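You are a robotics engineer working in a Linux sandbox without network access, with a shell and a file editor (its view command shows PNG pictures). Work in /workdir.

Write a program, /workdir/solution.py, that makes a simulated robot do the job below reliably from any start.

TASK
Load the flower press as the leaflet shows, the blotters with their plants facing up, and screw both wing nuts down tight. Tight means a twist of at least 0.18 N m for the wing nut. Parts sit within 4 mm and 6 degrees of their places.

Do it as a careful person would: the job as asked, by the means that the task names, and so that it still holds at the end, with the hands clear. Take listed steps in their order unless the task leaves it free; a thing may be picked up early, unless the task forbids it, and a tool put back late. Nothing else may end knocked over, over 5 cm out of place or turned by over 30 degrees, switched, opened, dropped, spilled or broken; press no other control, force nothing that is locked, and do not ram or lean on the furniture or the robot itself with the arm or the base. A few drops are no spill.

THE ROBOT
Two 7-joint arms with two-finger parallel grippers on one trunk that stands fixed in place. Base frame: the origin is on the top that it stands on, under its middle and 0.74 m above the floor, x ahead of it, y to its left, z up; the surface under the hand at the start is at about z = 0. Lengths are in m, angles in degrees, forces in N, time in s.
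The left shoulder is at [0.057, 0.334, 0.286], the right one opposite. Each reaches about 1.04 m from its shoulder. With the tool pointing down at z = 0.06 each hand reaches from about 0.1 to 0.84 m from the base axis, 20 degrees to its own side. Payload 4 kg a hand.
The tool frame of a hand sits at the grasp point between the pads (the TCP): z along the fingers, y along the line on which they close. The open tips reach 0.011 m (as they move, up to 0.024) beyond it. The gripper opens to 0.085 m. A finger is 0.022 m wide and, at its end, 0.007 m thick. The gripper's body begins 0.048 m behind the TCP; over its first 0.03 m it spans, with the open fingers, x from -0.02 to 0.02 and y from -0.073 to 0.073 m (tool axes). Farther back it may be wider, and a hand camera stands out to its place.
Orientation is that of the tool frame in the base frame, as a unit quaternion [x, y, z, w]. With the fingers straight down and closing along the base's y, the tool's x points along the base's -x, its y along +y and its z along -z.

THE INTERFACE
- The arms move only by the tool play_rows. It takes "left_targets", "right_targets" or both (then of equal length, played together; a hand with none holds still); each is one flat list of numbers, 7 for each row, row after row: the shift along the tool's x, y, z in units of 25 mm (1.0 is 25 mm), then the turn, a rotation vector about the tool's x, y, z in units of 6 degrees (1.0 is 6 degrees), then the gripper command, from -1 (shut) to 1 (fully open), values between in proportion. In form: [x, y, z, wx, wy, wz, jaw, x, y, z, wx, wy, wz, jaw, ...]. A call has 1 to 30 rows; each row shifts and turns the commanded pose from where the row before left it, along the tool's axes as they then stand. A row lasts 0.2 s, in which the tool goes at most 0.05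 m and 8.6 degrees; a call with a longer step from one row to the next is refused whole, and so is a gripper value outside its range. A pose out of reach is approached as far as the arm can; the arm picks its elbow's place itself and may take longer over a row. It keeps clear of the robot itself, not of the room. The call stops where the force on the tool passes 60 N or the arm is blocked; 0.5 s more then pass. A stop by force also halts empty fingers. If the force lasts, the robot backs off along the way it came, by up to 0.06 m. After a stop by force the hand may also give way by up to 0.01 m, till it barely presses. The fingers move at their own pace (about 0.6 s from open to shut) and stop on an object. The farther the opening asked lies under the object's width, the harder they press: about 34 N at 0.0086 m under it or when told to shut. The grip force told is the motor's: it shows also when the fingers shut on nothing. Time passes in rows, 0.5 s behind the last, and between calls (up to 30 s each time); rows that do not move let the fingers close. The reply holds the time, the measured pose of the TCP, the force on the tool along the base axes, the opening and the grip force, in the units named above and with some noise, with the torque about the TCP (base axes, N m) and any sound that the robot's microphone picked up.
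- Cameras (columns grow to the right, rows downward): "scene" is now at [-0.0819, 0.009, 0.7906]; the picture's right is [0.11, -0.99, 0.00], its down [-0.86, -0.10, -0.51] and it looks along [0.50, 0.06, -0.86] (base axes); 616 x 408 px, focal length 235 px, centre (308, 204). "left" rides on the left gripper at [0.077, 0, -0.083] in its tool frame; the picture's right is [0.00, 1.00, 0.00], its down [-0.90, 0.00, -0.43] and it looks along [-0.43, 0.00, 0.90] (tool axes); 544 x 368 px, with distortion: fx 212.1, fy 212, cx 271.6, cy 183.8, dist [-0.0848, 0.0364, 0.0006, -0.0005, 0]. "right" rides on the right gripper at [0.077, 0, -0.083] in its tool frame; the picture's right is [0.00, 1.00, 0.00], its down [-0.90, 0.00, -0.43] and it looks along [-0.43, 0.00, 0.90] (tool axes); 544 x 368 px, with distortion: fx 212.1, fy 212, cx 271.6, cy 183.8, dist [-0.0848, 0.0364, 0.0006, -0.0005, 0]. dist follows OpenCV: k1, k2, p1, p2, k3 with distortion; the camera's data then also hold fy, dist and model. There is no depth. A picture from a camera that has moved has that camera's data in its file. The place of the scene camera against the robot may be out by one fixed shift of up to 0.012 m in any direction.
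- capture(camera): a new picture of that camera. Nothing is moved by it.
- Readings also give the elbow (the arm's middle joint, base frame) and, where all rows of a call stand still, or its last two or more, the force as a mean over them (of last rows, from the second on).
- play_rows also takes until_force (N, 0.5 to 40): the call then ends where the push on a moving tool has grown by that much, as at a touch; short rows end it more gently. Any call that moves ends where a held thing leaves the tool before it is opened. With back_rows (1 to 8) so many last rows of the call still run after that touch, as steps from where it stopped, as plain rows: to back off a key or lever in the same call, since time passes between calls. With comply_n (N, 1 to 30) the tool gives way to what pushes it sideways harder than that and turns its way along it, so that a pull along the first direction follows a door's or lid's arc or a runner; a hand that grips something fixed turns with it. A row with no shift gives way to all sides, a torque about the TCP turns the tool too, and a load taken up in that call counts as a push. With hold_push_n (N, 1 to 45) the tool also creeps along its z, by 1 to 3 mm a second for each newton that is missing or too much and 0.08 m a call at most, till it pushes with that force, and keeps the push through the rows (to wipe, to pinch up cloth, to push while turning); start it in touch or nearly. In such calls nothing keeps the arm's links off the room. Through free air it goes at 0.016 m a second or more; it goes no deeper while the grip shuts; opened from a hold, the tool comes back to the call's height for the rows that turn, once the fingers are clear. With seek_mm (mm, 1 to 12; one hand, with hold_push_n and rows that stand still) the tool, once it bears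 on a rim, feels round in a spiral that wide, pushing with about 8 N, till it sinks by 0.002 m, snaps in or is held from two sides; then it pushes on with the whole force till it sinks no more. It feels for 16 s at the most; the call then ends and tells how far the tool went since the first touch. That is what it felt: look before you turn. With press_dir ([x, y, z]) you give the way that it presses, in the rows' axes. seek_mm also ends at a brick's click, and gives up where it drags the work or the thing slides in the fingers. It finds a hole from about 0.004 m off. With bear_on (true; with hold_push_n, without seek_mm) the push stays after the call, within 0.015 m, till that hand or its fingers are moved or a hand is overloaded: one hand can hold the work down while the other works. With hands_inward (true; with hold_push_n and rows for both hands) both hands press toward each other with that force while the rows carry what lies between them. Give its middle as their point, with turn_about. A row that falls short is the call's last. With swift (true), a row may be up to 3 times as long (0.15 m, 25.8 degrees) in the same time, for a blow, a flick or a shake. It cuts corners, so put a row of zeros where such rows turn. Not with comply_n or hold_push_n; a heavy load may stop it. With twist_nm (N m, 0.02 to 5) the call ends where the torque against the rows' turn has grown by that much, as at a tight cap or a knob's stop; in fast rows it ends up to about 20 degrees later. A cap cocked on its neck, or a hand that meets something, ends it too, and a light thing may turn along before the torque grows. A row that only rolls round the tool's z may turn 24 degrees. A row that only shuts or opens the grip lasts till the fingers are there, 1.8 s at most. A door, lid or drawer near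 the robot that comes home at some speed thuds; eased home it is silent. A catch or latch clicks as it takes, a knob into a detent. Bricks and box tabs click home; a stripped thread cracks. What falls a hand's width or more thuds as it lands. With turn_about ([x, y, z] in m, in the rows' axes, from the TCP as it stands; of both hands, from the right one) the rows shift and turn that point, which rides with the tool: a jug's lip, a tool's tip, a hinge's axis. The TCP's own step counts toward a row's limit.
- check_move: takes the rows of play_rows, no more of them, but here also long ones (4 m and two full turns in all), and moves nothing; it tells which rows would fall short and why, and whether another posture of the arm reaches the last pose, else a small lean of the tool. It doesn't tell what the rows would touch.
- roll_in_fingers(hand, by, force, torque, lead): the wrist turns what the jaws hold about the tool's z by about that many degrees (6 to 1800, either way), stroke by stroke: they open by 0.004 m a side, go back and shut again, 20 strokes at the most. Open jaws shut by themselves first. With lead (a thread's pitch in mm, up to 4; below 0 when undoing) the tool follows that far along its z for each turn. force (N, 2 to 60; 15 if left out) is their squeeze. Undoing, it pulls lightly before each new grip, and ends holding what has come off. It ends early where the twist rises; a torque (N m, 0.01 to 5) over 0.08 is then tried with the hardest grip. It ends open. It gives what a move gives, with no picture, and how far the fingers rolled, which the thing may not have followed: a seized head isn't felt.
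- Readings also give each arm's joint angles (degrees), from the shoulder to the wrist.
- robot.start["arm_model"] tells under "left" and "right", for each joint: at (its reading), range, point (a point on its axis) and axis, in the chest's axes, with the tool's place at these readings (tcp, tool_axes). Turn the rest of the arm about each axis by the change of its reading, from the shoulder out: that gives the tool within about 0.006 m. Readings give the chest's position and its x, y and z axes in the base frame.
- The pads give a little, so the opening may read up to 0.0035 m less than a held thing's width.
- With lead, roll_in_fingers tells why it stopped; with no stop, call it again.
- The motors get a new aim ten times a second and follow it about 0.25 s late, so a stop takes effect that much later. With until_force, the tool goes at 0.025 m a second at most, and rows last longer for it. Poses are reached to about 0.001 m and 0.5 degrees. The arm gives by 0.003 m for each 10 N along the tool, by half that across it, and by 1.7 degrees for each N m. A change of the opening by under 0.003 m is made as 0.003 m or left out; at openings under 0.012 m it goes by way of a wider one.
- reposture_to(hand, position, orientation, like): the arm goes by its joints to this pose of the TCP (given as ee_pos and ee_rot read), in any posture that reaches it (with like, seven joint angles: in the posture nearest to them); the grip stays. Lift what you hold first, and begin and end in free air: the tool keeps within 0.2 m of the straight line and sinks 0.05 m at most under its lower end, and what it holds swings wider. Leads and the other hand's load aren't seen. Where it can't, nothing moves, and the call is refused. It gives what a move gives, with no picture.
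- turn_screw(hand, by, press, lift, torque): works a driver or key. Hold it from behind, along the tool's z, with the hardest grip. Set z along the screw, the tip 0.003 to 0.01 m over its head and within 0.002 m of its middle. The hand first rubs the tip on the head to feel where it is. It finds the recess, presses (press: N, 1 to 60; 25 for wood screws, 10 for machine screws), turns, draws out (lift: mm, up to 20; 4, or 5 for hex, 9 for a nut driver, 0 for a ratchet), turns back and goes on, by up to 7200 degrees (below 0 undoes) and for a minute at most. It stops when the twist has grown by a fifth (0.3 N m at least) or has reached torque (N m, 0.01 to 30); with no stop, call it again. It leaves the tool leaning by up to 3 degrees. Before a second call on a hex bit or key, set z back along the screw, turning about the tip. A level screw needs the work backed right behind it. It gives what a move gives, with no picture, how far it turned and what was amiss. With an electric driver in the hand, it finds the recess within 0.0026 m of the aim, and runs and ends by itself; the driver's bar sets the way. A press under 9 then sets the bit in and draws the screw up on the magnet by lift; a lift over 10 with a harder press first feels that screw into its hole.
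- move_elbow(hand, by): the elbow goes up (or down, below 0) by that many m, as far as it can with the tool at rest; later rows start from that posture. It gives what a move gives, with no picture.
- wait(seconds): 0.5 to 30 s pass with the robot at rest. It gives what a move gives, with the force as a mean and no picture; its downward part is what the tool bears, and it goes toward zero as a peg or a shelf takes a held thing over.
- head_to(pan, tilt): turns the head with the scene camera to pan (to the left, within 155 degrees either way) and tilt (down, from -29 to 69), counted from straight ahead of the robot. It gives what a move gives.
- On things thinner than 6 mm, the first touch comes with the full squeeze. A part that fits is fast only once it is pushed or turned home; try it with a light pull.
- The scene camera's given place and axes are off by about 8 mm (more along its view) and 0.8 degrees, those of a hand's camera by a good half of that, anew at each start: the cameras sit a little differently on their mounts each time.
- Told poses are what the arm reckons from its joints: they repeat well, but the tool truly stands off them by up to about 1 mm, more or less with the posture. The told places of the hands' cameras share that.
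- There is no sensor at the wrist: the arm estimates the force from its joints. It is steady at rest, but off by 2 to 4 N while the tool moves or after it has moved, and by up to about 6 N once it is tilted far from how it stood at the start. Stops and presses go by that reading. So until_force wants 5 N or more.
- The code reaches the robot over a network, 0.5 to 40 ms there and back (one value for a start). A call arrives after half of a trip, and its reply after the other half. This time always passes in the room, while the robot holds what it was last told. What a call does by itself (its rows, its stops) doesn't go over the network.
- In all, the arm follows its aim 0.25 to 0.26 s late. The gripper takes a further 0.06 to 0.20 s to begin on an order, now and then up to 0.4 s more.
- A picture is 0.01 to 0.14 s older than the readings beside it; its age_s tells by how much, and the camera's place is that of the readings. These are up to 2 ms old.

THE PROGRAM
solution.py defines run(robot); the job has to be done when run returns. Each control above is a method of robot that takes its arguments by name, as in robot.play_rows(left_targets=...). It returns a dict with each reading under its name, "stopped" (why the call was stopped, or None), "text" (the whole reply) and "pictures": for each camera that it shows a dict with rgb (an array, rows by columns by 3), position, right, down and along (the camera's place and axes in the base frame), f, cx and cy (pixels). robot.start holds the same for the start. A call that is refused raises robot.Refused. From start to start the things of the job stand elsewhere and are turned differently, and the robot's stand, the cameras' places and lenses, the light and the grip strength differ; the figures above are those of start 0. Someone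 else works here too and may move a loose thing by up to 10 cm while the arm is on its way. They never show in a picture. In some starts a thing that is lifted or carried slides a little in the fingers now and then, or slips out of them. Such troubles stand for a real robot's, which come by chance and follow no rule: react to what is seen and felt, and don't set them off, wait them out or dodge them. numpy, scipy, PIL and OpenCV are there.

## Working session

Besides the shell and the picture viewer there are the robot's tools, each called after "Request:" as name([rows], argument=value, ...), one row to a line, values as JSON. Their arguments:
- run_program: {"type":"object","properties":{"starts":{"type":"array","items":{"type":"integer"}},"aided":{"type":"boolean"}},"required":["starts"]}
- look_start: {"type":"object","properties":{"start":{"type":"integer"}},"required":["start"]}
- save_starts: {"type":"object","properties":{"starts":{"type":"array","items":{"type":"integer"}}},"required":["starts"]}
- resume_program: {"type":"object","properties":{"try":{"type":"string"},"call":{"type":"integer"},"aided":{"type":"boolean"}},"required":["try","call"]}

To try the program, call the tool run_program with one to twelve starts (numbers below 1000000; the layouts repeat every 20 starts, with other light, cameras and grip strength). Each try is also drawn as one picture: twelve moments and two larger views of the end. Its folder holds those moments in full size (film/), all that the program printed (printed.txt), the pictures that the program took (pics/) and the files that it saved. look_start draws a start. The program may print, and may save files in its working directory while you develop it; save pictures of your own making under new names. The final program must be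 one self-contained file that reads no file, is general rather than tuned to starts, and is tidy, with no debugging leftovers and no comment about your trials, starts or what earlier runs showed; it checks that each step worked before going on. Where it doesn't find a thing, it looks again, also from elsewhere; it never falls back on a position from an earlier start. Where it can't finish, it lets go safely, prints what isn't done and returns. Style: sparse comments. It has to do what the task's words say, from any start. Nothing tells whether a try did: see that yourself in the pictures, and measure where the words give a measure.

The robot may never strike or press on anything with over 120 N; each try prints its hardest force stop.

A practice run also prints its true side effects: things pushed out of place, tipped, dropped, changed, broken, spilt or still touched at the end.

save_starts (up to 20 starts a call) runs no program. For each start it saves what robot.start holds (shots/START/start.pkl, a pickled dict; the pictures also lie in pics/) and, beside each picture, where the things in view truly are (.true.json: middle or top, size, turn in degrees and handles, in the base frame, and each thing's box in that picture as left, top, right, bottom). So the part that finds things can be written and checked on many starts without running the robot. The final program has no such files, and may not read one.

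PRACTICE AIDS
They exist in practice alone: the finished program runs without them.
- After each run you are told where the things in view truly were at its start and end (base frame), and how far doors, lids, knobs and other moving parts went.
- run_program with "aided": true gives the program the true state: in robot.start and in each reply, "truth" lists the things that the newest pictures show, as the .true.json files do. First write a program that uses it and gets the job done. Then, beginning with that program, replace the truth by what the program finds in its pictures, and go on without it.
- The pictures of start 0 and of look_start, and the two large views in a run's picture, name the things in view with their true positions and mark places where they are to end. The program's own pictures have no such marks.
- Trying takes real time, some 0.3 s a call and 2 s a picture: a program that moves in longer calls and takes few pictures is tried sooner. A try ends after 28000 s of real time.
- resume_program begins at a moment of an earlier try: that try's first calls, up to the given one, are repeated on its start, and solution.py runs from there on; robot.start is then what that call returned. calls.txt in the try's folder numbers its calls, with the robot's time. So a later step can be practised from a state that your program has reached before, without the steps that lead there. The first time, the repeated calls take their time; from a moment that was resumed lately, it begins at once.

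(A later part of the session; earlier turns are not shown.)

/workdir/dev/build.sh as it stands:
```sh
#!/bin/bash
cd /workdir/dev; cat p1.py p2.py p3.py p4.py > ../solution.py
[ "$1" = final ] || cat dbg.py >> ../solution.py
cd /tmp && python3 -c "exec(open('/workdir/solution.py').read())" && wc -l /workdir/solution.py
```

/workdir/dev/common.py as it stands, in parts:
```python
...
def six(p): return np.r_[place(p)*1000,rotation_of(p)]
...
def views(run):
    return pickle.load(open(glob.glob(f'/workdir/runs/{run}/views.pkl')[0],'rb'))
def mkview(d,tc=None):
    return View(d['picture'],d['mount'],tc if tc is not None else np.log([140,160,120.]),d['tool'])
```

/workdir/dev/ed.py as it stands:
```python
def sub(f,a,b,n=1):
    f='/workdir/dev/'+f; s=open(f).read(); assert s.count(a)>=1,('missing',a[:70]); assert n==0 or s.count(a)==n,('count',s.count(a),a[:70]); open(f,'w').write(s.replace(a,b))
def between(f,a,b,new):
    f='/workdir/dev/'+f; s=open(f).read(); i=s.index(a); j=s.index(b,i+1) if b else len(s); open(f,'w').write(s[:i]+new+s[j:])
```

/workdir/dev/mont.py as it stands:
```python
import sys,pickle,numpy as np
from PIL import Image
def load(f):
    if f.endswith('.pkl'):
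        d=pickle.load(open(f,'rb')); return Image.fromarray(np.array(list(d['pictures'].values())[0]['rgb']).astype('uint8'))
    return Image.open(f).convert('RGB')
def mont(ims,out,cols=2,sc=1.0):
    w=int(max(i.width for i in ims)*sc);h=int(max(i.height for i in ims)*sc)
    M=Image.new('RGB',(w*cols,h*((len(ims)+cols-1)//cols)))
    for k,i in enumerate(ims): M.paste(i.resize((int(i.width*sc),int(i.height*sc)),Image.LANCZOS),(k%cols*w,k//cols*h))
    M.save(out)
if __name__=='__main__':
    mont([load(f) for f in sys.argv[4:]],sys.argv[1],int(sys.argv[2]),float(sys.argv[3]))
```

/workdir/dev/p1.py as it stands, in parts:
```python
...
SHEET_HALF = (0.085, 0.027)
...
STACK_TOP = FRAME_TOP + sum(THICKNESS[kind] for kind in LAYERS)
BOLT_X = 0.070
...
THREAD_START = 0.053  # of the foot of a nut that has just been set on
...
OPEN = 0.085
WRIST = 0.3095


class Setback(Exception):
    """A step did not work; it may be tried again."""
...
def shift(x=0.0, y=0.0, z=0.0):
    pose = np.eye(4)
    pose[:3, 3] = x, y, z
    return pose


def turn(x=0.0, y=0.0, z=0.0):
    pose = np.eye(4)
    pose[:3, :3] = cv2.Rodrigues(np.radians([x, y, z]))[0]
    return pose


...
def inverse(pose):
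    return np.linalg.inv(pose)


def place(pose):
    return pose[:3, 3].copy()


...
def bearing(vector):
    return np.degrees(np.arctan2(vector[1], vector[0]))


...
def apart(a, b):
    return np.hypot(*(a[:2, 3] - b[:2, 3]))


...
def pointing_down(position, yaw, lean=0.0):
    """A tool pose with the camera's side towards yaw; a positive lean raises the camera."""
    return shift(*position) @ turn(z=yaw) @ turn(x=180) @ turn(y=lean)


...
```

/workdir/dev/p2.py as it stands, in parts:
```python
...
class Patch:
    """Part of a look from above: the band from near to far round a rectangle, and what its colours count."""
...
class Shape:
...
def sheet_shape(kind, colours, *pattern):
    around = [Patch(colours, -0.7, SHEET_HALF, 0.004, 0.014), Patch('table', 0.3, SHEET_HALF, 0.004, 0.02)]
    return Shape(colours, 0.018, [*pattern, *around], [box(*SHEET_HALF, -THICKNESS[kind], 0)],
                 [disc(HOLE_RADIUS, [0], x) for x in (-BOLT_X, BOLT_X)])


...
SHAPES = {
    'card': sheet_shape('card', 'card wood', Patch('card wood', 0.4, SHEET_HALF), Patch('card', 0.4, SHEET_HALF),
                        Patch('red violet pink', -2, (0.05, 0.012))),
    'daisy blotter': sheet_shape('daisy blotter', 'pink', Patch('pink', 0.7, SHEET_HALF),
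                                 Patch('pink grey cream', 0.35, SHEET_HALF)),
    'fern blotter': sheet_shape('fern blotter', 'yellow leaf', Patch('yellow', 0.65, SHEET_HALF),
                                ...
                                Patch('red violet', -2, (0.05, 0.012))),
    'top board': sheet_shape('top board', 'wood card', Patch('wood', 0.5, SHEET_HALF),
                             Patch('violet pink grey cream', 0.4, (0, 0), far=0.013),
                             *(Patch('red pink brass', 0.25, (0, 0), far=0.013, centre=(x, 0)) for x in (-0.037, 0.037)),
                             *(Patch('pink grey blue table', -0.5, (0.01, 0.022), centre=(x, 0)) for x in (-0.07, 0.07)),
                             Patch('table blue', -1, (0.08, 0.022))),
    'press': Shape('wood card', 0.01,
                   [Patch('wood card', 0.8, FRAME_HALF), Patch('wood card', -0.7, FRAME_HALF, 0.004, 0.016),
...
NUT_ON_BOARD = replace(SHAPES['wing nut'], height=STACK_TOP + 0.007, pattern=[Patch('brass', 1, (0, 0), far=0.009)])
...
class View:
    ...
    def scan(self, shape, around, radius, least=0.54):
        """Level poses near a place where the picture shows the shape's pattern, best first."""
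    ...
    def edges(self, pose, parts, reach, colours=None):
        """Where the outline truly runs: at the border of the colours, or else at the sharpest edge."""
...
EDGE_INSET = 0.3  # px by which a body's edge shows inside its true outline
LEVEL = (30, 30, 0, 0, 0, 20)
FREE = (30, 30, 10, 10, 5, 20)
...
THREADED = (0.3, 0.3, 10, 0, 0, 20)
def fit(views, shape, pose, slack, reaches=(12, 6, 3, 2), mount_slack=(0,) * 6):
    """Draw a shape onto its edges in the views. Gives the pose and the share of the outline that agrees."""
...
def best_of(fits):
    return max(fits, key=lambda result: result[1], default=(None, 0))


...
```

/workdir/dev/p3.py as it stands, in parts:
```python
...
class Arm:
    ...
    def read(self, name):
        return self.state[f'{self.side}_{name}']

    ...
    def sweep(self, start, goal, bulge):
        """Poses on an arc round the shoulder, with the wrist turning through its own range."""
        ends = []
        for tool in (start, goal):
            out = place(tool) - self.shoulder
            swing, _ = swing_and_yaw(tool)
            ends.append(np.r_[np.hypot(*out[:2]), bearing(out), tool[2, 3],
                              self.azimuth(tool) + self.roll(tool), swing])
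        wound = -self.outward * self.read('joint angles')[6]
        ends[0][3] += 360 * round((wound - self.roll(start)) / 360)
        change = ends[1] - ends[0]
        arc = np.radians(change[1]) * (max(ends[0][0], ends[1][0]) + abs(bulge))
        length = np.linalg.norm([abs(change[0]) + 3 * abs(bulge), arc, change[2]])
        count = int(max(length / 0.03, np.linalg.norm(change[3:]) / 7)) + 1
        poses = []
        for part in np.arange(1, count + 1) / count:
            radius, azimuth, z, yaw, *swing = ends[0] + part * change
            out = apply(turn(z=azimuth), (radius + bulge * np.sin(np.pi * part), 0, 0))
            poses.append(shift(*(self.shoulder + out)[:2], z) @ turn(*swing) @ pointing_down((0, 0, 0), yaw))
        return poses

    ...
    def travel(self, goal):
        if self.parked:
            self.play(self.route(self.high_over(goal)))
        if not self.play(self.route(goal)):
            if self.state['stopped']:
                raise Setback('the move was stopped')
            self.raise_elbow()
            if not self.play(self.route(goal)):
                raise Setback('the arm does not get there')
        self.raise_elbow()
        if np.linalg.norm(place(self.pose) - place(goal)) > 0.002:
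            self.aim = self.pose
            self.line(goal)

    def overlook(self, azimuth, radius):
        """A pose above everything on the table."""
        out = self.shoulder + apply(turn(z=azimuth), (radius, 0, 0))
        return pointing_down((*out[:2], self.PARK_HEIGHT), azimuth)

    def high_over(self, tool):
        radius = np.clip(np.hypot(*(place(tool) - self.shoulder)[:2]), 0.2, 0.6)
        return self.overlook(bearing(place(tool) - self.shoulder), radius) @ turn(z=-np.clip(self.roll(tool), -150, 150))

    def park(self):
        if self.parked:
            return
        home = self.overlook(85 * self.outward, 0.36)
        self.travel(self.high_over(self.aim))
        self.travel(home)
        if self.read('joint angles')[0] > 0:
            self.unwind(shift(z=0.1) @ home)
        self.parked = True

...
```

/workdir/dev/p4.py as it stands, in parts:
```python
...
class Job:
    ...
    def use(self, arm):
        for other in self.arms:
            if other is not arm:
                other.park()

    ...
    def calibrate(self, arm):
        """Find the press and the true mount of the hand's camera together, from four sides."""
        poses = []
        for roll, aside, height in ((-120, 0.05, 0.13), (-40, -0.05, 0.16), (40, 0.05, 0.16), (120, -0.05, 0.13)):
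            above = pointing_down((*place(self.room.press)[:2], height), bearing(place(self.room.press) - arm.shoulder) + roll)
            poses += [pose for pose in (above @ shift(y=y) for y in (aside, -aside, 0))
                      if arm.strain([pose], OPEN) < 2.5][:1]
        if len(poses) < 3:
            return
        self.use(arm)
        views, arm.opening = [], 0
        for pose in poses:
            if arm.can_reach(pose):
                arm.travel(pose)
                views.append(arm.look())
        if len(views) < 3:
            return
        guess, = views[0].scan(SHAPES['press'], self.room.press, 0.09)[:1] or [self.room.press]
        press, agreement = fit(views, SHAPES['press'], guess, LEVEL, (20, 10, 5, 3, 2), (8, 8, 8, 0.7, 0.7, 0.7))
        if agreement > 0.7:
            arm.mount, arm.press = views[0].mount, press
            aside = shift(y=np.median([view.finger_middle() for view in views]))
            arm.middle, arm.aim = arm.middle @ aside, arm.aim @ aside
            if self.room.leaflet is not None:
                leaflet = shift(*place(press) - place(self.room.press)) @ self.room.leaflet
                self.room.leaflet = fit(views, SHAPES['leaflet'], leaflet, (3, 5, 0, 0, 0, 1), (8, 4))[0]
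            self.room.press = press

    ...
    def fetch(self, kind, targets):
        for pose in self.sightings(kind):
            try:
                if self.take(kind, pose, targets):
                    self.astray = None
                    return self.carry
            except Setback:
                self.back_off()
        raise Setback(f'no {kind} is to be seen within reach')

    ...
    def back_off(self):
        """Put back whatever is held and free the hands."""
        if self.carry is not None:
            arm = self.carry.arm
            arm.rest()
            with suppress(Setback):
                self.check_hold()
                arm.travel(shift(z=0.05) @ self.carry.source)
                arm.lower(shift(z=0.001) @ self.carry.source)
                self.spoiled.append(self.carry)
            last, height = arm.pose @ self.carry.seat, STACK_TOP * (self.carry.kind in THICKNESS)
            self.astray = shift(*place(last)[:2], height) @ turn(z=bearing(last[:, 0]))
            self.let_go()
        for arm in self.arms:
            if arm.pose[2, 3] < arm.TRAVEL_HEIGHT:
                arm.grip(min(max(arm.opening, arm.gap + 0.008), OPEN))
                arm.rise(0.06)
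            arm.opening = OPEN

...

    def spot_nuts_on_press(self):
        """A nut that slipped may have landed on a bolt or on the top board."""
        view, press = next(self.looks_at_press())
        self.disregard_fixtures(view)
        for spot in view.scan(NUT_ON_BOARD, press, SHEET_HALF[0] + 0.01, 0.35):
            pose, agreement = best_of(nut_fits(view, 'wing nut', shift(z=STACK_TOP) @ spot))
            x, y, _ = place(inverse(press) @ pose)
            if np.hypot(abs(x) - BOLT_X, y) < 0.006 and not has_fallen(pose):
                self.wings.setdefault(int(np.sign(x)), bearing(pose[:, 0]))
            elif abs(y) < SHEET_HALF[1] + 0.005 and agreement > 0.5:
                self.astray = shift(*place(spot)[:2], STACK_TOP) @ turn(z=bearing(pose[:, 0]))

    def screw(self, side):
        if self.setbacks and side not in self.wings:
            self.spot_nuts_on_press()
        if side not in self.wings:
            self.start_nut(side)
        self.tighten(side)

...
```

```bash
cd /workdir/dev; python3 - <<'E'
from common import *
V=views('035_start125')
print([(i,t['centre'][0]) for i,d in enumerate(V) for t in d['truth'] if t['name']=='flower press leaflet'])
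V=views('034_start19')
import re
L=open('../runs/034_start19/log.txt').read()
press=shift(.3304,.0108)@turn(z=90.3)
for run,ts in (('034_start19',('551.0','616.1')),('033_start19',('606.1','545.2'))):
  V=views(run);L=open(f'../runs/{run}/log.txt').read()
  for t in ts:
    v=mkview(V[int(re.search(t+r' +look (\d+)',L)[1])])
    print(t,[six(inverse(press)@s)[:2] for s in v.scan(NUT_ON_BOARD,press,.095,.35)],[(round(bearing(p[:,0])),round(p[2,3]*1000,1),round(q,2)) for side in(-1,1) for p,q in [best_of(fit([v],SHAPES['wing nut'],press@shift(side*BOLT_X,0,THREAD_START)@turn(z=y),THREADED,(6,4,2)) for y in range(0,180,30))]])
E
./L 035_start125 'DROPPED|look|choose|set_down|grasp' 130 | sed -n '9,60p' | sed -E 's/ gap .*//'
```

```text
[(1, 0.589), (2, 0.589), (3, 0.589), (4, 0.589), (5, 0.589), (6, 0.589), (7, 0.589), (8, 0.589), (9, 0.589), (10, 0.589), (11, 0.589), (12, 0.589), (13, 0.605), (14, 0.605), (15, 0.605), (16, 0.605), (17, 0.605), (18, 0.605), (19, 0.605), (20, 0.605), (21, 0.605), (22, 0.605), (29, 0.605)]
551.0 [array([-69.96,  -0.04]), array([-85.05,   7.4 ])] [(-152, np.float64(51.9), np.float64(0.66)), (90, np.float64(43.1), np.float64(0.22))]
616.1 [array([-88.34,   4.96]), array([-73.24,  -2.07])] [(-151, np.float64(52.9), np.float64(0.81)), (91, np.float64(45.8), np.float64(0.18))]
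606.1 [array([-70.36,   0.78])] [(123, np.float64(51.4), np.float64(0.6)), (-122, np.float64(53.1), np.float64(0.15))]
545.2 [array([-34.36,   1.  ])] [(-153, np.float64(50.4), np.float64(0.21)), (109, np.float64(52.6), np.float64(0.17))]
 98.8 choose right for (430.9 36.1 0.0 yaw -164.9 tilt 0.0) grasp (430.9 36.1 27.3 yaw 15.1 lean 0.0) roll -29 give roll -15 cost 
 108.1 look 9 right (431.6 36.2 71.5 yaw 15.2 lean 0.1)
 122.1 choose left for (431.5 -18.4 9.0 yaw -40.6 tilt 115.0) grasp (423.8 -27.4 25.9 yaw -130.6 lean 20.0) roll -75 give roll 129
 136.0 look 10 left (424.8 -26.5 70.3 yaw -130.5 lean 20.1)
 136.0 choose left for (426.9 -23.3 0.0 yaw -39.5 tilt 0.0) grasp (426.9 -23.3 27.3 yaw -39.5 lean 0.0) roll 4 give roll -5 cost 0
 143.3 look 11 left (428.1 -22.7 72.0 yaw -39.3 lean 0.0)
 143.3 choose left for (428.1 -22.4 0.0 yaw 139.8 tilt 0.0) grasp (428.1 -22.4 27.3 yaw -40.2 lean 0.0) roll 4 give roll -5 cost 0
 153.8 look 12 left (428.1 -22.0 52.5 yaw -40.3 lean 0.0)
 158.9 grasp wing nut True q 0.83 [ 0.02 0.34 0. 0. 0. -0.74]
 174.5 DROPPED
 174.5 choose left for (427.7 -22.4 0.0 yaw 140.4 tilt 0.0) grasp (427.7 -22.4 27.3 yaw -39.6 lean 0.0) roll 4 give roll -5 cost 0
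 177.9 look 13 left (427.5 -22.0 72.9 yaw -39.5 lean 0.2)
 177.9 choose left for (449.3 2.9 9.0 yaw 135.4 tilt 115.0) grasp (458.1 11.8 23.5 yaw 45.4 lean 0.0) roll 84 give roll -43 cost 0
 185.2 look 14 left (458.0 12.0 69.3 yaw 45.5 lean 0.1)
 190.3 look 15 left (457.9 12.2 330.4 yaw 45.5 lean 0.1)
 190.3 choose left for (448.6 2.8 9.0 yaw 133.2 tilt 115.0) grasp (457.7 11.3 23.5 yaw -136.8 lean 0.0) roll -98 give roll -53 cos
 199.7 look 16 left (457.3 11.8 70.3 yaw -136.9 lean 0.3)
 199.7 choose left for (449.1 3.1 9.0 yaw 133.4 tilt 115.0) grasp (458.2 11.7 23.5 yaw -136.6 lean 0.0) roll -98 give roll -53 cos
 207.3 look 17 left (458.2 11.3 48.4 yaw -136.4 lean 0.2)
 212.6 grasp wing nut True q 0.74 [-0.22 -0.42 0. 0. 0. 0.51]
 212.6 set_down (419.6 49.5 10.0 yaw 180.0 tilt 115.0)
 225.3 look 18 left (419.1 49.9 89.9 yaw -89.8 lean 0.2)
 239.0 choose right for (418.7 48.3 9.0 yaw 177.8 tilt 115.0) grasp (419.3 64.0 25.9 yaw 87.8 lean 30.0) roll 31 give roll -72 cos
 261.4 look 19 right (419.5 64.2 50.7 yaw 87.7 lean 29.9)
 267.0 grasp wing nut True q 0.69 [ 0.29 2.08 0. 0. 0. -7.59]
 267.0 set_down (478.7 152.3 6.0 yaw 90.0 tilt 32.0)
 285.6 look 20 right (478.8 152.3 85.5 yaw -0.3 lean 0.2)
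 285.6 choose right for (475.2 150.2 0.0 yaw 84.9 tilt 0.0) grasp (471.3 150.6 31.7 yaw -5.1 lean 20.0) roll -63 give roll -21 cos
 298.6 look 21 right (471.0 150.7 57.0 yaw -5.2 lean 20.1)
 304.2 grasp wing nut True q 0.78 [ 0.21 -0.52 0. 0. 0. 0.98]
 319.2 look 22 right (326.7 -62.7 143.7 yaw 29.8 lean 20.1)
 319.2 choose right for (220.9 -0.7 0.0 yaw 5.0 tilt 0.0) grasp (220.9 -0.7 27.3 yaw 5.0 lean 0.0) roll -59 give roll 3 cost 0.0
 324.3 look 23 right (221.2 -0.2 71.9 yaw 5.2 lean 0.1)
 324.3 choose right for (220.9 -4.1 0.0 yaw 49.9 tilt 0.0) grasp (220.9 -4.1 27.3 yaw 49.9 lean 0.0) roll -14 give roll 3 cost 0.0
 330.2 look 24 right (221.1 -3.9 72.0 yaw 49.9 lean 0.0)
 330.2 choose right for (220.5 -3.7 0.0 yaw 49.4 tilt 0.0) grasp (220.5 -3.7 27.3 yaw 49.4 lean 0.0) roll -14 give roll 3 cost 0.0
 335.2 look 25 right (220.4 -3.3 52.3 yaw 49.3 lean 0.0)
 340.6 grasp wing nut True q 0.86 [-0.19 -0.13 0. 0. 0. 0.31]
 356.5 DROPPED
 356.5 choose right for (220.8 -3.7 0.0 yaw 49.5 tilt 0.0) grasp (220.8 -3.7 29.3 yaw 139.5 lean 0.0) roll 76 give roll 3 cost 3.0
 362.8 look 26 right (220.6 -3.5 74.5 yaw 139.7 lean 0.1)
 362.8 choose right for (154.9 10.6 0.0 yaw 136.8 tilt 0.0) grasp (154.9 10.6 29.3 yaw 46.8 lean 0.0) roll -28 give roll 3 cost 3.
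 369.8 look 27 right (154.7 10.8 74.6 yaw 46.8 lean 0.3)
 369.8 choose right for (154.9 11.0 0.0 yaw 137.2 tilt 0.0) grasp (154.9 11.0 29.3 yaw 47.2 lean 0.0) roll -27 give roll 3 cost 3.
 374.6 look 28 right (154.8 11.2 54.5 yaw 47.2 lean 0.1)
 380.3 grasp wing nut True q 0.80 [ 0.05 -0.37 0. 0. 0. -0.45]
 400.1 look 29 right (330.6 79.2 141.3 yaw 59.7 lean 0.1)
```

```bash
cd /workdir/dev; python3 - <<'E'
from ed import *
between('p4.py',"        for spot in view.scan(NUT_ON_BOARD","    def screw(",'''        for spot in view.scan(NUT_ON_BOARD, press, SHEET_HALF[0] - 0.003, 0.35)[:1]:
            along, across, _ = place(inverse(press) @ spot)
            side = 1 if along > 0 else -1
            due = press @ shift(side * BOLT_X, 0, THREAD_START)
            pose, agreement = best_of(fit([view], SHAPES['wing nut'], due @ turn(z=yaw), THREADED, (6, 4, 2))
                                      for yaw in range(0, 180, 30))
            if apart(spot, due) < 0.007 and agreement > 0.45:
                self.wings[side] = bearing(pose[:, 0])
            elif abs(across) < SHEET_HALF[1]:
                self.astray = shift(z=STACK_TOP) @ spot

''')
sub('p4.py',"spot_nuts_on_press","spot_nut_on_press",2)
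sub('dbg.py',"spot_nuts_on_press","spot_nut_on_press")
sub('p3.py',"raise Setback('the move was stopped')","raise Setback(self.state['stopped'])")
sub('p4.py',"""    except Setback:
        print('Not done""","""    except (Setback, robot.Refused):
        print('Not done""")
sub('p4.py',"""    with suppress(Setback):
        job.use(None)""","""    with suppress(Setback, robot.Refused):
        job.use(None)""")
E
./build.sh final; awk 'length>118{print FILENAME":"FNR": "$0}' p1.py p2.py p3.py p4.py; python3 - <<'E'
import re,collections
s=open('/workdir/solution.py').read(); c=collections.Counter(re.findall(r'[A-Za-z_]\w+',s))
print([n for n in re.findall(r'(?m)^\s*(?:def |class )?([A-Za-z_]\w+)(?: =|\()',s) if c[n]==1], [n for n in set(re.findall(r'self\.(\w+)',s)) if c[n]<2])
E
python3 -m pyflakes ../solution.py 2>&1 | head
```

```text
1295 /workdir/solution.py
p2.py:85:                              *(Patch('red pink brass', 0.25, (0, 0), far=0.013, centre=(x, 0)) for x in (-0.037, 0.037)),
p2.py:86:                              *(Patch('pink grey blue table', -0.5, (0.01, 0.022), centre=(x, 0)) for x in (-0.07, 0.07)),
p2.py:250:         offset = steps[6 + peak] + np.clip((after - before) / np.maximum(2 * at - before - after, 1e-6) / 4, -0.5, 0.5)
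p2.py:284:         found = [(view, EDGE_INSET, view.edges(moved, shape.parts, reach, None if fine else shape.colours)) for view in views]
p3.py:216:         return self.overlook(bearing(place(tool) - self.shoulder), radius) @ turn(z=-np.clip(self.roll(tool), -150, 150))
p4.py:146:             above = pointing_down((*place(self.room.press)[:2], height), bearing(place(self.room.press) - arm.shoulder) + roll)
[] []
python3.13: No module named pyflakes
```

```bash
cd /workdir/dev; python3 - <<'E'
from ed import *
between('p2.py',"    'top board': sheet_shape(","    'press': Shape(",'''    'top board': sheet_shape(
        'top board', 'wood card', Patch('wood', 0.5, SHEET_HALF), Patch('table blue', -1, (0.08, 0.022)),
        Patch('violet pink grey cream', 0.4, (0, 0), far=0.013),
        *(Patch('red pink brass', 0.25, (0, 0), far=0.013, centre=(x, 0)) for x in (-0.037, 0.037)),
        *(Patch('pink grey blue table', -0.5, (0.01, 0.022), centre=(x, 0)) for x in (-BOLT_X, BOLT_X))),
''')
sub('p2.py',"""        offset = steps[6 + peak] + np.clip((after - before) / np.maximum(2 * at - before - after, 1e-6) / 4, -0.5, 0.5)
""","""        vertex = (after - before) / np.maximum(2 * at - before - after, 1e-6) / 4
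        offset = steps[6 + peak] + vertex.clip(-0.5, 0.5)
""")
sub('p2.py',"""        found = [(view, EDGE_INSET, view.edges(moved, shape.parts, reach, None if fine else shape.colours)) for view in views]
""","""        colours = None if fine else shape.colours
        found = [(view, EDGE_INSET, view.edges(moved, shape.parts, reach, colours)) for view in views]
""")
between('p3.py',"        radius = np.clip(np.hypot(*(place(tool) - self.shoulder)","    def park(",'''        out = place(tool) - self.shoulder
        radius, roll = np.clip(np.hypot(*out[:2]), 0.2, 0.6), np.clip(self.roll(tool), -150, 150)
        return self.overlook(bearing(out), radius) @ turn(z=-roll)

''')
sub('p4.py',"""        poses = []
        for roll, aside""","""        middle, poses = place(self.room.press), []
        for roll, aside""")
sub('p4.py',"pointing_down((*place(self.room.press)[:2], height), bearing(place(self.room.press) - arm.shoulder) + roll)","pointing_down((*middle[:2], height), bearing(middle - arm.shoulder) + roll)")
sub('p4.py',"leaflet = shift(*place(press) - place(self.room.press)) @","leaflet = shift(*place(press) - middle) @")
sub('p1.py',"WRIST = 0.3095\n","WRIST = 0.3095  # from the wrist's centre to the TCP\n")
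sub('p2.py',"LEVEL = (30","\n# How far a fit may move a thing: three shifts in mm and three turns.\nLEVEL = (30")
E
./build.sh final; tail -32 ../solution.py
```

```text
1300 /workdir/solution.py
        if self.setbacks and side not in self.wings:
            self.spot_nut_on_press()
        if side not in self.wings:
            self.start_nut(side)
        self.tighten(side)

    def attempt(self, step, *what):
        self.spoiled, self.astray = [], None
        for self.setbacks in range(6):
            try:
                return step(*what)
            except (Setback, self.robot.Refused) as setback:
                print(f'Setback: {setback}')
                self.back_off()
        raise Setback('giving up')


def run(robot):
    job = Job(robot)
    steps = [('find the press', job.find_press)]
    steps += [(f'lay the {kind} (layer {number})', job.lay, kind) for number, kind in enumerate(LAYERS, 1)]
    steps += [(f'screw down the {name} wing nut', job.screw, side) for name, side in (('first', -1), ('second', 1))]
    try:
        while steps:
            job.attempt(*steps[0][1:])
            steps.pop(0)
    except (Setback, robot.Refused):
        print('Not done: ' + '; '.join(name for name, *_ in steps))
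    else:
        print('The press is loaded and both wing nuts are tight.')
    with suppress(Setback, robot.Refused):
        job.use(None)
```

Request:
run_program(starts=[1000,1001,1002,1003,1004,1005,1006,1007,1008,1009])

```text
start 1000: the program ran to its end; ended at 974 s after 600 calls; force stops 0; side effects: none; picture: runs/036_start1000/film.png
truly, at the start (base frame, m): corrugated card middle [0.56, 0.428, 0.016], turned -137.0 degrees; daisy blotter middle [0.255, 0.029, 0.016], turned -154.0 degrees; corrugated card middle [0.294, -0.052, 0.016], turned -154.0 degrees; fern blotter middle [0.622, 0.362, 0.016], turned -137.0 degrees; corrugated card middle [0.216, 0.11, 0.016], turned -154.0 degrees; press top board middle [0.683, 0.297, 0.02], turned -137.0 degrees; wing nut middle [0.427, 0.434, 0.009], turned 65.0 degrees; wing nut middle [0.413, 0.363, 0.009], turned 84.0 degrees; sheet rest middle [0.255, 0.029, 0.007], turned -154.0 degrees; press bottom board middle [0.453, 0.198, 0.032], turned -135.0 degrees; flower press leaflet middle [0.655, 0.041, 0.133], turned -137.0 degrees; six-sided mold tube middle [0.117, -0.088, 0.038], turned -143.0 degrees; round mold tube middle [0.163, -0.191, 0.038], turned -135.0 degrees; square mold tube middle [0.064, -0.156, 0.038], turned -123.0 degrees; sheet rest middle [0.622, 0.362, 0.007], turned -137.0 degrees; ark mast middle [0.725, 0.795, 0.068], turned -135.0 degrees
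truly, at the end (base frame, m): corrugated card middle [0.452, 0.196, 0.033], turned -135.0 degrees; daisy blotter middle [0.451, 0.198, 0.022], turned -136.0 degrees; corrugated card middle [0.451, 0.197, 0.019], turned -135.0 degrees; fern blotter middle [0.451, 0.197, 0.029], turned -135.0 degrees; corrugated card middle [0.451, 0.197, 0.026], turned -135.0 degrees; press top board middle [0.452, 0.197, 0.041], turned -136.0 degrees; wing nut middle [0.502, 0.247, 0.056], turned -93.0 degrees; wing nut middle [0.403, 0.149, 0.056], turned -88.0 degrees; candle mold leaflet middle [0.133, -0.494, 0.133], turned -135.0 degrees; wick pin middle [-0.138, -0.491, 0.052], turned -135.0 degrees
The press is loaded and both wing nuts are tight.

start 1001: the program ran to its end; ended at 1030 s after 622 calls; force stops 0; side effects: none; picture: runs/036_start1001/film.png
truly, at the start (base frame, m): corrugated card middle [0.553, 0.426, 0.016], turned -135.0 degrees; daisy blotter middle [0.259, 0.07, 0.016], turned -144.0 degrees; corrugated card middle [0.312, -0.004, 0.016], turned -144.0 degrees; fern blotter middle [0.617, 0.362, 0.016], turned -135.0 degrees; corrugated card middle [0.207, 0.143, 0.016], turned -144.0 degrees; press top board middle [0.432, 0.483, 0.006], turned -167.0 degrees; wing nut middle [0.475, 0.072, 0.009], turned 147.0 degrees; wing nut middle [0.581, 0.205, 0.009], turned -138.0 degrees; sheet rest middle [0.259, 0.07, 0.007], turned -144.0 degrees; sheet rest middle [0.617, 0.362, 0.007], turned -135.0 degrees; flower press leaflet middle [0.653, 0.042, 0.133], turned -137.0 degrees; press bottom board middle [0.453, 0.198, 0.032], turned -135.0 degrees; six-sided mold tube middle [0.117, -0.088, 0.038], turned -143.0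 degrees; round mold tube middle [0.163, -0.191, 0.038], turned -135.0 degrees; mast stand middle [0.725, 0.795, 0.011], turned -135.0 degrees; purple peg doll middle [0.654, 0.909, 0.027], turned 135.0 degrees
truly, at the end (base frame, m): corrugated card middle [0.452, 0.197, 0.033], turned -135.0 degrees; daisy blotter middle [0.452, 0.198, 0.022], turned -136.0 degrees; corrugated card middle [0.452, 0.197, 0.019], turned -135.0 degrees; fern blotter middle [0.452, 0.197, 0.029], turned -135.0 degrees; corrugated card middle [0.451, 0.198, 0.026], turned -135.0 degrees; press top board middle [0.452, 0.197, 0.041], turned -135.0 degrees; wing nut middle [0.403, 0.149, 0.056], turned -30.0 degrees; wing nut middle [0.503, 0.247, 0.056], turned 82.0 degrees; candle mold leaflet middle [0.133, -0.494, 0.133], turned -135.0 degrees; wick pin middle [-0.138, -0.491, 0.052], turned -135.0 degrees
The press is loaded and both wing nuts are tight.

start 1002: the program ran to its end; ended at 1084 s after 679 calls; force stops 0; side effects: none; picture: runs/036_start1002/film.png
truly, at the start (base frame, m): corrugated card middle [0.229, 0.233, 0.016], turned -88.0 degrees; daisy blotter middle [0.272, -0.227, 0.016], turned -80.0 degrees; corrugated card middle [0.361, -0.212, 0.016], turned -80.0 degrees; fern blotter middle [0.319, 0.236, 0.016], turned -88.0 degrees; corrugated card middle [0.183, -0.242, 0.016], turned -80.0 degrees; press top board middle [0.39, 0.333, 0.015], turned -59.0 degrees; wing nut middle [0.178, -0.12, 0.009], turned 97.0 degrees; sheet rest middle [0.319, 0.236, 0.007], turned -88.0 degrees; flower press leaflet middle [0.602, 0.01, 0.133], turned -91.0 degrees; press bottom board middle [0.33, 0.01, 0.032], turned -90.0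 degrees; sheet rest middle [0.272, -0.227, 0.007], turned -80.0 degrees; six-sided mold tube middle [0.295, -0.43, 0.038], turned -98.0 degrees; round mold tube middle [0.4, -0.47, 0.038], turned -90.0 degrees
truly, at the end (base frame, m): corrugated card middle [0.33, 0.009, 0.033], turned -89.0 degrees; daisy blotter middle [0.329, 0.01, 0.022], turned -90.0 degrees; corrugated card middle [0.329, 0.01, 0.019], turned -90.0 degrees; fern blotter middle [0.33, 0.011, 0.029], turned -90.0 degrees; corrugated card middle [0.329, 0.011, 0.026], turned -90.0 degrees; press top board middle [0.329, 0.01, 0.041], turned -90.0 degrees; wing nut middle [0.33, 0.08, 0.056], turned -21.0 degrees; wing nut middle [0.33, -0.06, 0.056], turned 36.0 degrees; ark mast middle [0.1, 0.625, 0.068], turned -90.0 degrees; mast stand middle [0.1, 0.625, 0.011], turned -90.0 degrees; purple peg doll middle [-0.03, 0.655, 0.027], turned 180.0 degrees; blue peg doll middle [-0.03, 0.735, 0.027], turned 180.0 degrees; wooden giraffe middle [0.04, 0.867, 0.042], turned -88.0 degrees; wick bar middle [0.225, -0.725, 0.007], turned -87.0 degrees; wooden sheep middle [-0.035, 0.889, 0.02], turned -97.0 degrees; ark leaflet middle [0.394, 0.8, 0.133], turned -90.0 degrees
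Setback: the top board slipped out of the fingers
The press is loaded and both wing nuts are tight.

start 1003: the program ran to its end; ended at 1019 s after 633 calls; force stops 0; side effects: none; picture: runs/036_start1003/film.png
truly, at the start (base frame, m): corrugated card middle [0.479, 0.412, 0.016], turned -119.0 degrees; daisy blotter middle [0.243, -0.033, 0.016], turned -135.0 degrees; corrugated card middle [0.307, -0.097, 0.016], turned -135.0 degrees; fern blotter middle [0.558, 0.368, 0.016], turned -119.0 degrees; corrugated card middle [0.18, 0.031, 0.016], turned -135.0 degrees; press top board middle [0.525, 0.113, 0.006], turned -139.0 degrees; wing nut middle [0.317, 0.207, 0.009], turned 9.0 degrees; wing nut middle [0.145, 0.19, 0.009], turned -54.0 degrees; flower press leaflet middle [0.597, -0.035, 0.133], turned -137.0 degrees; sheet rest middle [0.243, -0.033, 0.007], turned -135.0 degrees; press bottom board middle [0.417, 0.163, 0.032], turned -135.0 degrees; sheet rest middle [0.558, 0.368, 0.007], turned -119.0 degrees; six-sided mold tube middle [0.081, -0.124, 0.038], turned -143.0 degrees; round mold tube middle [0.127, -0.226, 0.038], turned -135.0 degrees
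truly, at the end (base frame, m): corrugated card middle [0.419, 0.162, 0.033], turned -135.0 degrees; daisy blotter middle [0.418, 0.163, 0.022], turned -135.0 degrees; corrugated card middle [0.417, 0.162, 0.019], turned -135.0 degrees; fern blotter middle [0.418, 0.163, 0.029], turned -135.0 degrees; corrugated card middle [0.418, 0.163, 0.026], turned -135.0 degrees; press top board middle [0.419, 0.163, 0.041], turned -135.0 degrees; wing nut middle [0.368, 0.114, 0.056], turned -116.0 degrees; wing nut middle [0.467, 0.212, 0.056], turned 152.0 degrees; candle mold leaflet middle [0.098, -0.529, 0.133], turned -135.0 degrees; wick pin middle [-0.173, -0.527, 0.052], turned -135.0 degrees
The press is loaded and both wing nuts are tight.

start 1004: the program ran to its end; ended at 1000 s after 639 calls; force stops 0; side effects: none; picture: runs/036_start1004/film.png
truly, at the start (base frame, m): corrugated card middle [0.238, 0.283, 0.016], turned -84.0 degrees; daisy blotter middle [0.307, -0.252, 0.016], turned -102.0 degrees; corrugated card middle [0.395, -0.271, 0.016], turned -102.0 degrees; fern blotter middle [0.327, 0.291, 0.016], turned -84.0 degrees; corrugated card middle [0.219, -0.234, 0.016], turned -102.0 degrees; press top board middle [0.396, 0.271, 0.02], turned -75.0 degrees; flower press leaflet middle [0.591, 0.063, 0.133], turned -89.0 degrees; sheet rest middle [0.307, -0.252, 0.007], turned -102.0 degrees; round mold tube middle [0.4, -0.47, 0.038], turned -90.0 degrees; six-sided mold tube middle [0.295, -0.43, 0.038], turned -98.0 degrees; square mold tube middle [0.305, -0.515, 0.038], turned -78.0 degrees; press bottom board middle [0.33, 0.01, 0.032], turned -90.0 degrees
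truly, at the end (base frame, m): daisy blotter middle [0.331, 0.01, 0.022], turned -90.0 degrees; corrugated card middle [0.33, 0.01, 0.019], turned -90.0 degrees; fern blotter middle [0.331, 0.011, 0.029], turned -90.0 degrees; corrugated card middle [0.331, 0.012, 0.033], turned -90.0 degrees; press top board middle [0.331, 0.011, 0.041], turned -91.0 degrees; wing nut middle [0.33, 0.08, 0.056], turned -96.0 degrees; wing nut middle [0.33, -0.06, 0.056], turned 51.0 degrees; mast stand middle [0.1, 0.625, 0.011], turned -90.0 degrees; cabin roof middle [0.215, 0.68, 0.027], turned -90.0 degrees; purple peg doll middle [-0.03, 0.655, 0.027], turned -180.0 degrees; blue peg doll middle [-0.03, 0.735, 0.027], turned -180.0 degrees; wooden giraffe middle [0.04, 0.868, 0.042], turned -88.0 degrees; wick bar middle [0.225, -0.725, 0.007], turned -87.0 degrees; wooden sheep middle [-0.035, 0.889, 0.02], turned -97.0 degrees; ark leaflet middle [0.394, 0.8, 0.133], turned -90.0 degrees; square mold tube middle [0.305, -0.515, 0.038], turned -78.0 degrees
The press is loaded and both wing nuts are tight.

start 1005: the program ran to its end; ended at 997 s after 614 calls; force stops 0; side effects: none; picture: runs/036_start1005/film.png
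truly, at the start (base frame, m): corrugated card middle [0.227, 0.261, 0.016], turned -83.0 degrees; daisy blotter middle [0.299, -0.253, 0.016], turned -80.0 degrees; corrugated card middle [0.388, -0.238, 0.016], turned -80.0 degrees; fern blotter middle [0.317, 0.272, 0.016], turned -83.0 degrees; corrugated card middle [0.211, -0.268, 0.016], turned -80.0 degrees; press top board middle [0.406, 0.282, 0.02], turned -83.0 degrees; wing nut middle [0.22, -0.004, 0.009], turned 49.0 degrees; wing nut middle [0.431, 0.035, 0.009], turned 131.0 degrees; flower press leaflet middle [0.589, -0.041, 0.133], turned -90.0 degrees; press bottom board middle [0.33, 0.01, 0.032], turned -90.0 degrees; round mold tube middle [0.4, -0.47, 0.038], turned -90.0 degrees; sheet rest middle [0.299, -0.253, 0.007], turned -80.0 degrees; six-sided mold tube middle [0.295, -0.43, 0.038], turned -98.0 degrees; sheet rest middle [0.317, 0.272, 0.007], turned -83.0 degrees; square mold tube middle [0.305, -0.515, 0.038], turned -78.0 degrees
truly, at the end (base frame, m): corrugated card middle [0.331, 0.01, 0.033], turned -91.0 degrees; daisy blotter middle [0.33, 0.011, 0.022], turned -91.0 degrees; corrugated card middle [0.33, 0.01, 0.019], turned -91.0 degrees; fern blotter middle [0.33, 0.011, 0.029], turned -91.0 degrees; corrugated card middle [0.331, 0.011, 0.026], turned -91.0 degrees; press top board middle [0.33, 0.011, 0.041], turned -91.0 degrees; wing nut middle [0.33, 0.08, 0.056], turned -18.0 degrees; wing nut middle [0.33, -0.06, 0.056], turned -56.0 degrees; ark mast middle [0.1, 0.625, 0.068], turned -90.0 degrees; mast stand middle [0.1, 0.625, 0.011], turned -90.0 degrees; cabin roof middle [0.215, 0.68, 0.027], turned -90.0 degrees; purple peg doll middle [-0.03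, 0.655, 0.027], turned 180.0 degrees; wick bar middle [0.225, -0.725, 0.007], turned -87.0 degrees; ark leaflet middle [0.394, 0.8, 0.133], turned -90.0 degrees; square mold tube middle [0.305, -0.515, 0.038], turned -78.0 degrees; six-sided mold tube middle [0.295, -0.43, 0.038], turned -98.0 degrees
The press is loaded and both wing nuts are tight.

start 1006: the program ran to its end; ended at 972 s after 610 calls; force stops 0; side effects: none; picture: runs/036_start1006/film.png
truly, at the start (base frame, m): corrugated card middle [0.51, 0.415, 0.016], turned -121.0 degrees; daisy blotter middle [0.218, -0.005, 0.016], turned -145.0 degrees; corrugated card middle [0.269, -0.079, 0.016], turned -145.0 degrees; fern blotter middle [0.587, 0.369, 0.016], turned -121.0 degrees; corrugated card middle [0.167, 0.069, 0.016], turned -145.0 degrees; press top board middle [0.664, 0.322, 0.02], turned -121.0 degrees; wing nut middle [0.488, 0.093, 0.009], turned 93.0 degrees; wing nut middle [0.564, 0.168, 0.009], turned -94.0 degrees; sheet rest middle [0.587, 0.369, 0.007], turned -121.0 degrees; press bottom board middle [0.417, 0.163, 0.032], turned -135.0 degrees; flower press leaflet middle [0.635, 0.015, 0.133], turned -138.0 degrees; sheet rest middle [0.218, -0.005, 0.007], turned -145.0 degrees; ark mast middle [0.689, 0.76, 0.068], turned -135.0 degrees; six-sided mold tube middle [0.081, -0.124, 0.038], turned -143.0 degrees; round mold tube middle [0.127, -0.226, 0.038], turned -135.0 degrees
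truly, at the end (base frame, m): corrugated card middle [0.416, 0.162, 0.033], turned -135.0 degrees; corrugated card middle [0.417, 0.163, 0.019], turned -135.0 degrees; press top board middle [0.417, 0.162, 0.041], turned -136.0 degrees; wing nut middle [0.367, 0.113, 0.056], turned 59.0 degrees; wing nut middle [0.467, 0.212, 0.056], turned -84.0 degrees; candle mold leaflet middle [0.098, -0.529, 0.133], turned -135.0 degrees; wick pin middle [-0.173, -0.527, 0.052], turned -135.0 degrees
The press is loaded and both wing nuts are tight.

start 1007: the program ran to its end; ended at 1035 s after 665 calls; force stops 0; side effects: none; picture: runs/036_start1007/film.png
truly, at the start (base frame, m): corrugated card middle [0.169, 0.312, 0.016], turned -80.0 degrees; daisy blotter middle [0.336, -0.156, 0.016], turned -109.0 degrees; corrugated card middle [0.421, -0.186, 0.016], turned -109.0 degrees; fern blotter middle [0.257, 0.328, 0.016], turned -80.0 degrees; corrugated card middle [0.251, -0.126, 0.016], turned -109.0 degrees; press top board middle [0.346, 0.344, 0.02], turned -80.0 degrees; wing nut middle [0.193, 0.09, 0.009], turned -67.0 degrees; wing nut middle [0.246, 0.074, 0.009], turned 76.0 degrees; flower press leaflet middle [0.592, 0.121, 0.133], turned -91.0 degrees; sheet rest middle [0.336, -0.156, 0.007], turned -109.0 degrees; sheet rest middle [0.257, 0.328, 0.007], turned -80.0 degrees; press bottom board middle [0.33, 0.11, 0.032], turned -90.0 degrees; six-sided mold tube middle [0.295, -0.33, 0.038], turned -98.0 degrees; round mold tube middle [0.4, -0.37, 0.038], turned -90.0 degrees; square mold tube middle [0.305, -0.415, 0.038], turned -78.0 degrees
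truly, at the end (base frame, m): corrugated card middle [0.331, 0.112, 0.033], turned -91.0 degrees; daisy blotter middle [0.331, 0.112, 0.022], turned -91.0 degrees; corrugated card middle [0.33, 0.111, 0.019], turned -90.0 degrees; fern blotter middle [0.33, 0.112, 0.029], turned -91.0 degrees; corrugated card middle [0.33, 0.111, 0.026], turned -90.0 degrees; press top board middle [0.33, 0.112, 0.041], turned -91.0 degrees; wing nut middle [0.33, 0.04, 0.056], turned -125.0 degrees; wing nut middle [0.33, 0.18, 0.056], turned 84.0 degrees; ark mast middle [0.1, 0.725, 0.068], turned -90.0 degrees; mast stand middle [0.1, 0.725, 0.011], turned -90.0 degrees; cabin roof middle [0.215, 0.78, 0.027], turned -90.0 degrees; wick bar middle [0.225, -0.625, 0.007], turned -87.0 degrees; ark leaflet middle [0.394, 0.9, 0.133], turned -90.0 degrees; wick pin middle [0.4, -0.795, 0.052], turned -90.0 degrees
Setback: stopped in row 8 (right hand): the held thing left the tool; the commanded pose is now the measured one
The press is loaded and both wing nuts are tight.

start 1008: the program ran to its end; ended at 963 s after 608 calls; force stops 0; side effects: none; picture: runs/036_start1008/film.png
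truly, at the start (base frame, m): corrugated card middle [0.495, 0.478, 0.016], turned -124.0 degrees; daisy blotter middle [0.21, 0.117, 0.016], turned -164.0 degrees; corrugated card middle [0.234, 0.03, 0.016], turned -164.0 degrees; fern blotter middle [0.57, 0.428, 0.016], turned -124.0 degrees; corrugated card middle [0.185, 0.204, 0.016], turned -164.0 degrees; press top board middle [0.645, 0.378, 0.02], turned -124.0 degrees; wing nut middle [0.571, 0.186, 0.009], turned -112.0 degrees; wing nut middle [0.545, 0.115, 0.009], turned -164.0 degrees; sheet rest middle [0.57, 0.428, 0.007], turned -124.0 degrees; press bottom board middle [0.453, 0.198, 0.032], turned -135.0 degrees; flower press leaflet middle [0.663, 0.04, 0.133], turned -136.0 degrees; sheet rest middle [0.21, 0.117, 0.007], turned -164.0 degrees; six-sided mold tube middle [0.117, -0.088, 0.038], turned -143.0 degrees; round mold tube middle [0.163, -0.191, 0.038], turned -135.0 degrees
truly, at the end (base frame, m): corrugated card middle [0.45, 0.198, 0.033], turned -135.0 degrees; daisy blotter middle [0.451, 0.197, 0.022], turned -136.0 degrees; corrugated card middle [0.451, 0.197, 0.026], turned -135.0 degrees; fern blotter middle [0.451, 0.197, 0.029], turned -135.0 degrees; corrugated card middle [0.451, 0.197, 0.019], turned -136.0 degrees; press top board middle [0.45, 0.197, 0.041], turned -135.0 degrees; wing nut middle [0.402, 0.149, 0.056], turned -95.0 degrees; wing nut middle [0.502, 0.247, 0.056], turned 75.0 degrees; candle mold leaflet middle [0.133, -0.494, 0.133], turned -135.0 degrees; wick pin middle [-0.138, -0.491, 0.052], turned -135.0 degrees
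The press is loaded and both wing nuts are tight.

start 1009: the program ran to its end; ended at 953 s after 595 calls; force stops 0; side effects: none; picture: runs/036_start1009/film.png
truly, at the start (base frame, m): corrugated card middle [0.535, 0.418, 0.016], turned -129.0 degrees; daisy blotter middle [0.182, 0.036, 0.016], turned -156.0 degrees; corrugated card middle [0.219, -0.046, 0.016], turned -156.0 degrees; fern blotter middle [0.605, 0.361, 0.016], turned -129.0 degrees; corrugated card middle [0.145, 0.118, 0.016], turned -156.0 degrees; press top board middle [0.8, 0.221, 0.006], turned -43.0 degrees; wing nut middle [0.415, 0.295, 0.009], turned 62.0 degrees; wing nut middle [0.479, 0.066, 0.009], turned -153.0 degrees; press bottom board middle [0.417, 0.163, 0.032], turned -135.0 degrees; flower press leaflet middle [0.6, -0.039, 0.133], turned -136.0 degrees; ark mast middle [0.689, 0.76, 0.068], turned -135.0 degrees; sheet rest middle [0.182, 0.036, 0.007], turned -156.0 degrees; mast stand middle [0.689, 0.76, 0.011], turned -135.0 degrees; purple peg doll middle [0.619, 0.873, 0.027], turned 135.0 degrees; sheet rest middle [0.605, 0.361, 0.007], turned -129.0 degrees; cabin roof middle [0.81, 0.718, 0.027], turned -135.0 degrees
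truly, at the end (base frame, m): corrugated card middle [0.417, 0.163, 0.033], turned -136.0 degrees; corrugated card middle [0.417, 0.163, 0.019], turned -135.0 degrees; corrugated card middle [0.419, 0.164, 0.026], turned -136.0 degrees; press top board middle [0.418, 0.163, 0.041], turned 45.0 degrees; wing nut middle [0.368, 0.114, 0.056], turned -102.0 degrees; wing nut middle [0.467, 0.213, 0.056], turned 110.0 degrees; candle mold leaflet middle [0.098, -0.529, 0.133], turned -135.0 degrees; wick pin middle [-0.173, -0.527, 0.052], turned -135.0 degrees
The press is loaded and both wing nuts are tight.
```

```bash
cd /workdir; ls; ls runs | tail -20; wc -l solution.py; md5sum solution.py
```

```text
dev
pics
runs
shots
solution.py
start0
031_start120
031_start122
031_start125
031_start127
032_start19
033_start19
034_start19
035_start101
035_start125
035_start19
036_start1000
036_start1001
036_start1002
036_start1003
036_start1004
036_start1005
036_start1006
036_start1007
036_start1008
036_start1009
1300 solution.py
18c17bd846db1f14f35c86415c28a3ea  solution.py
```

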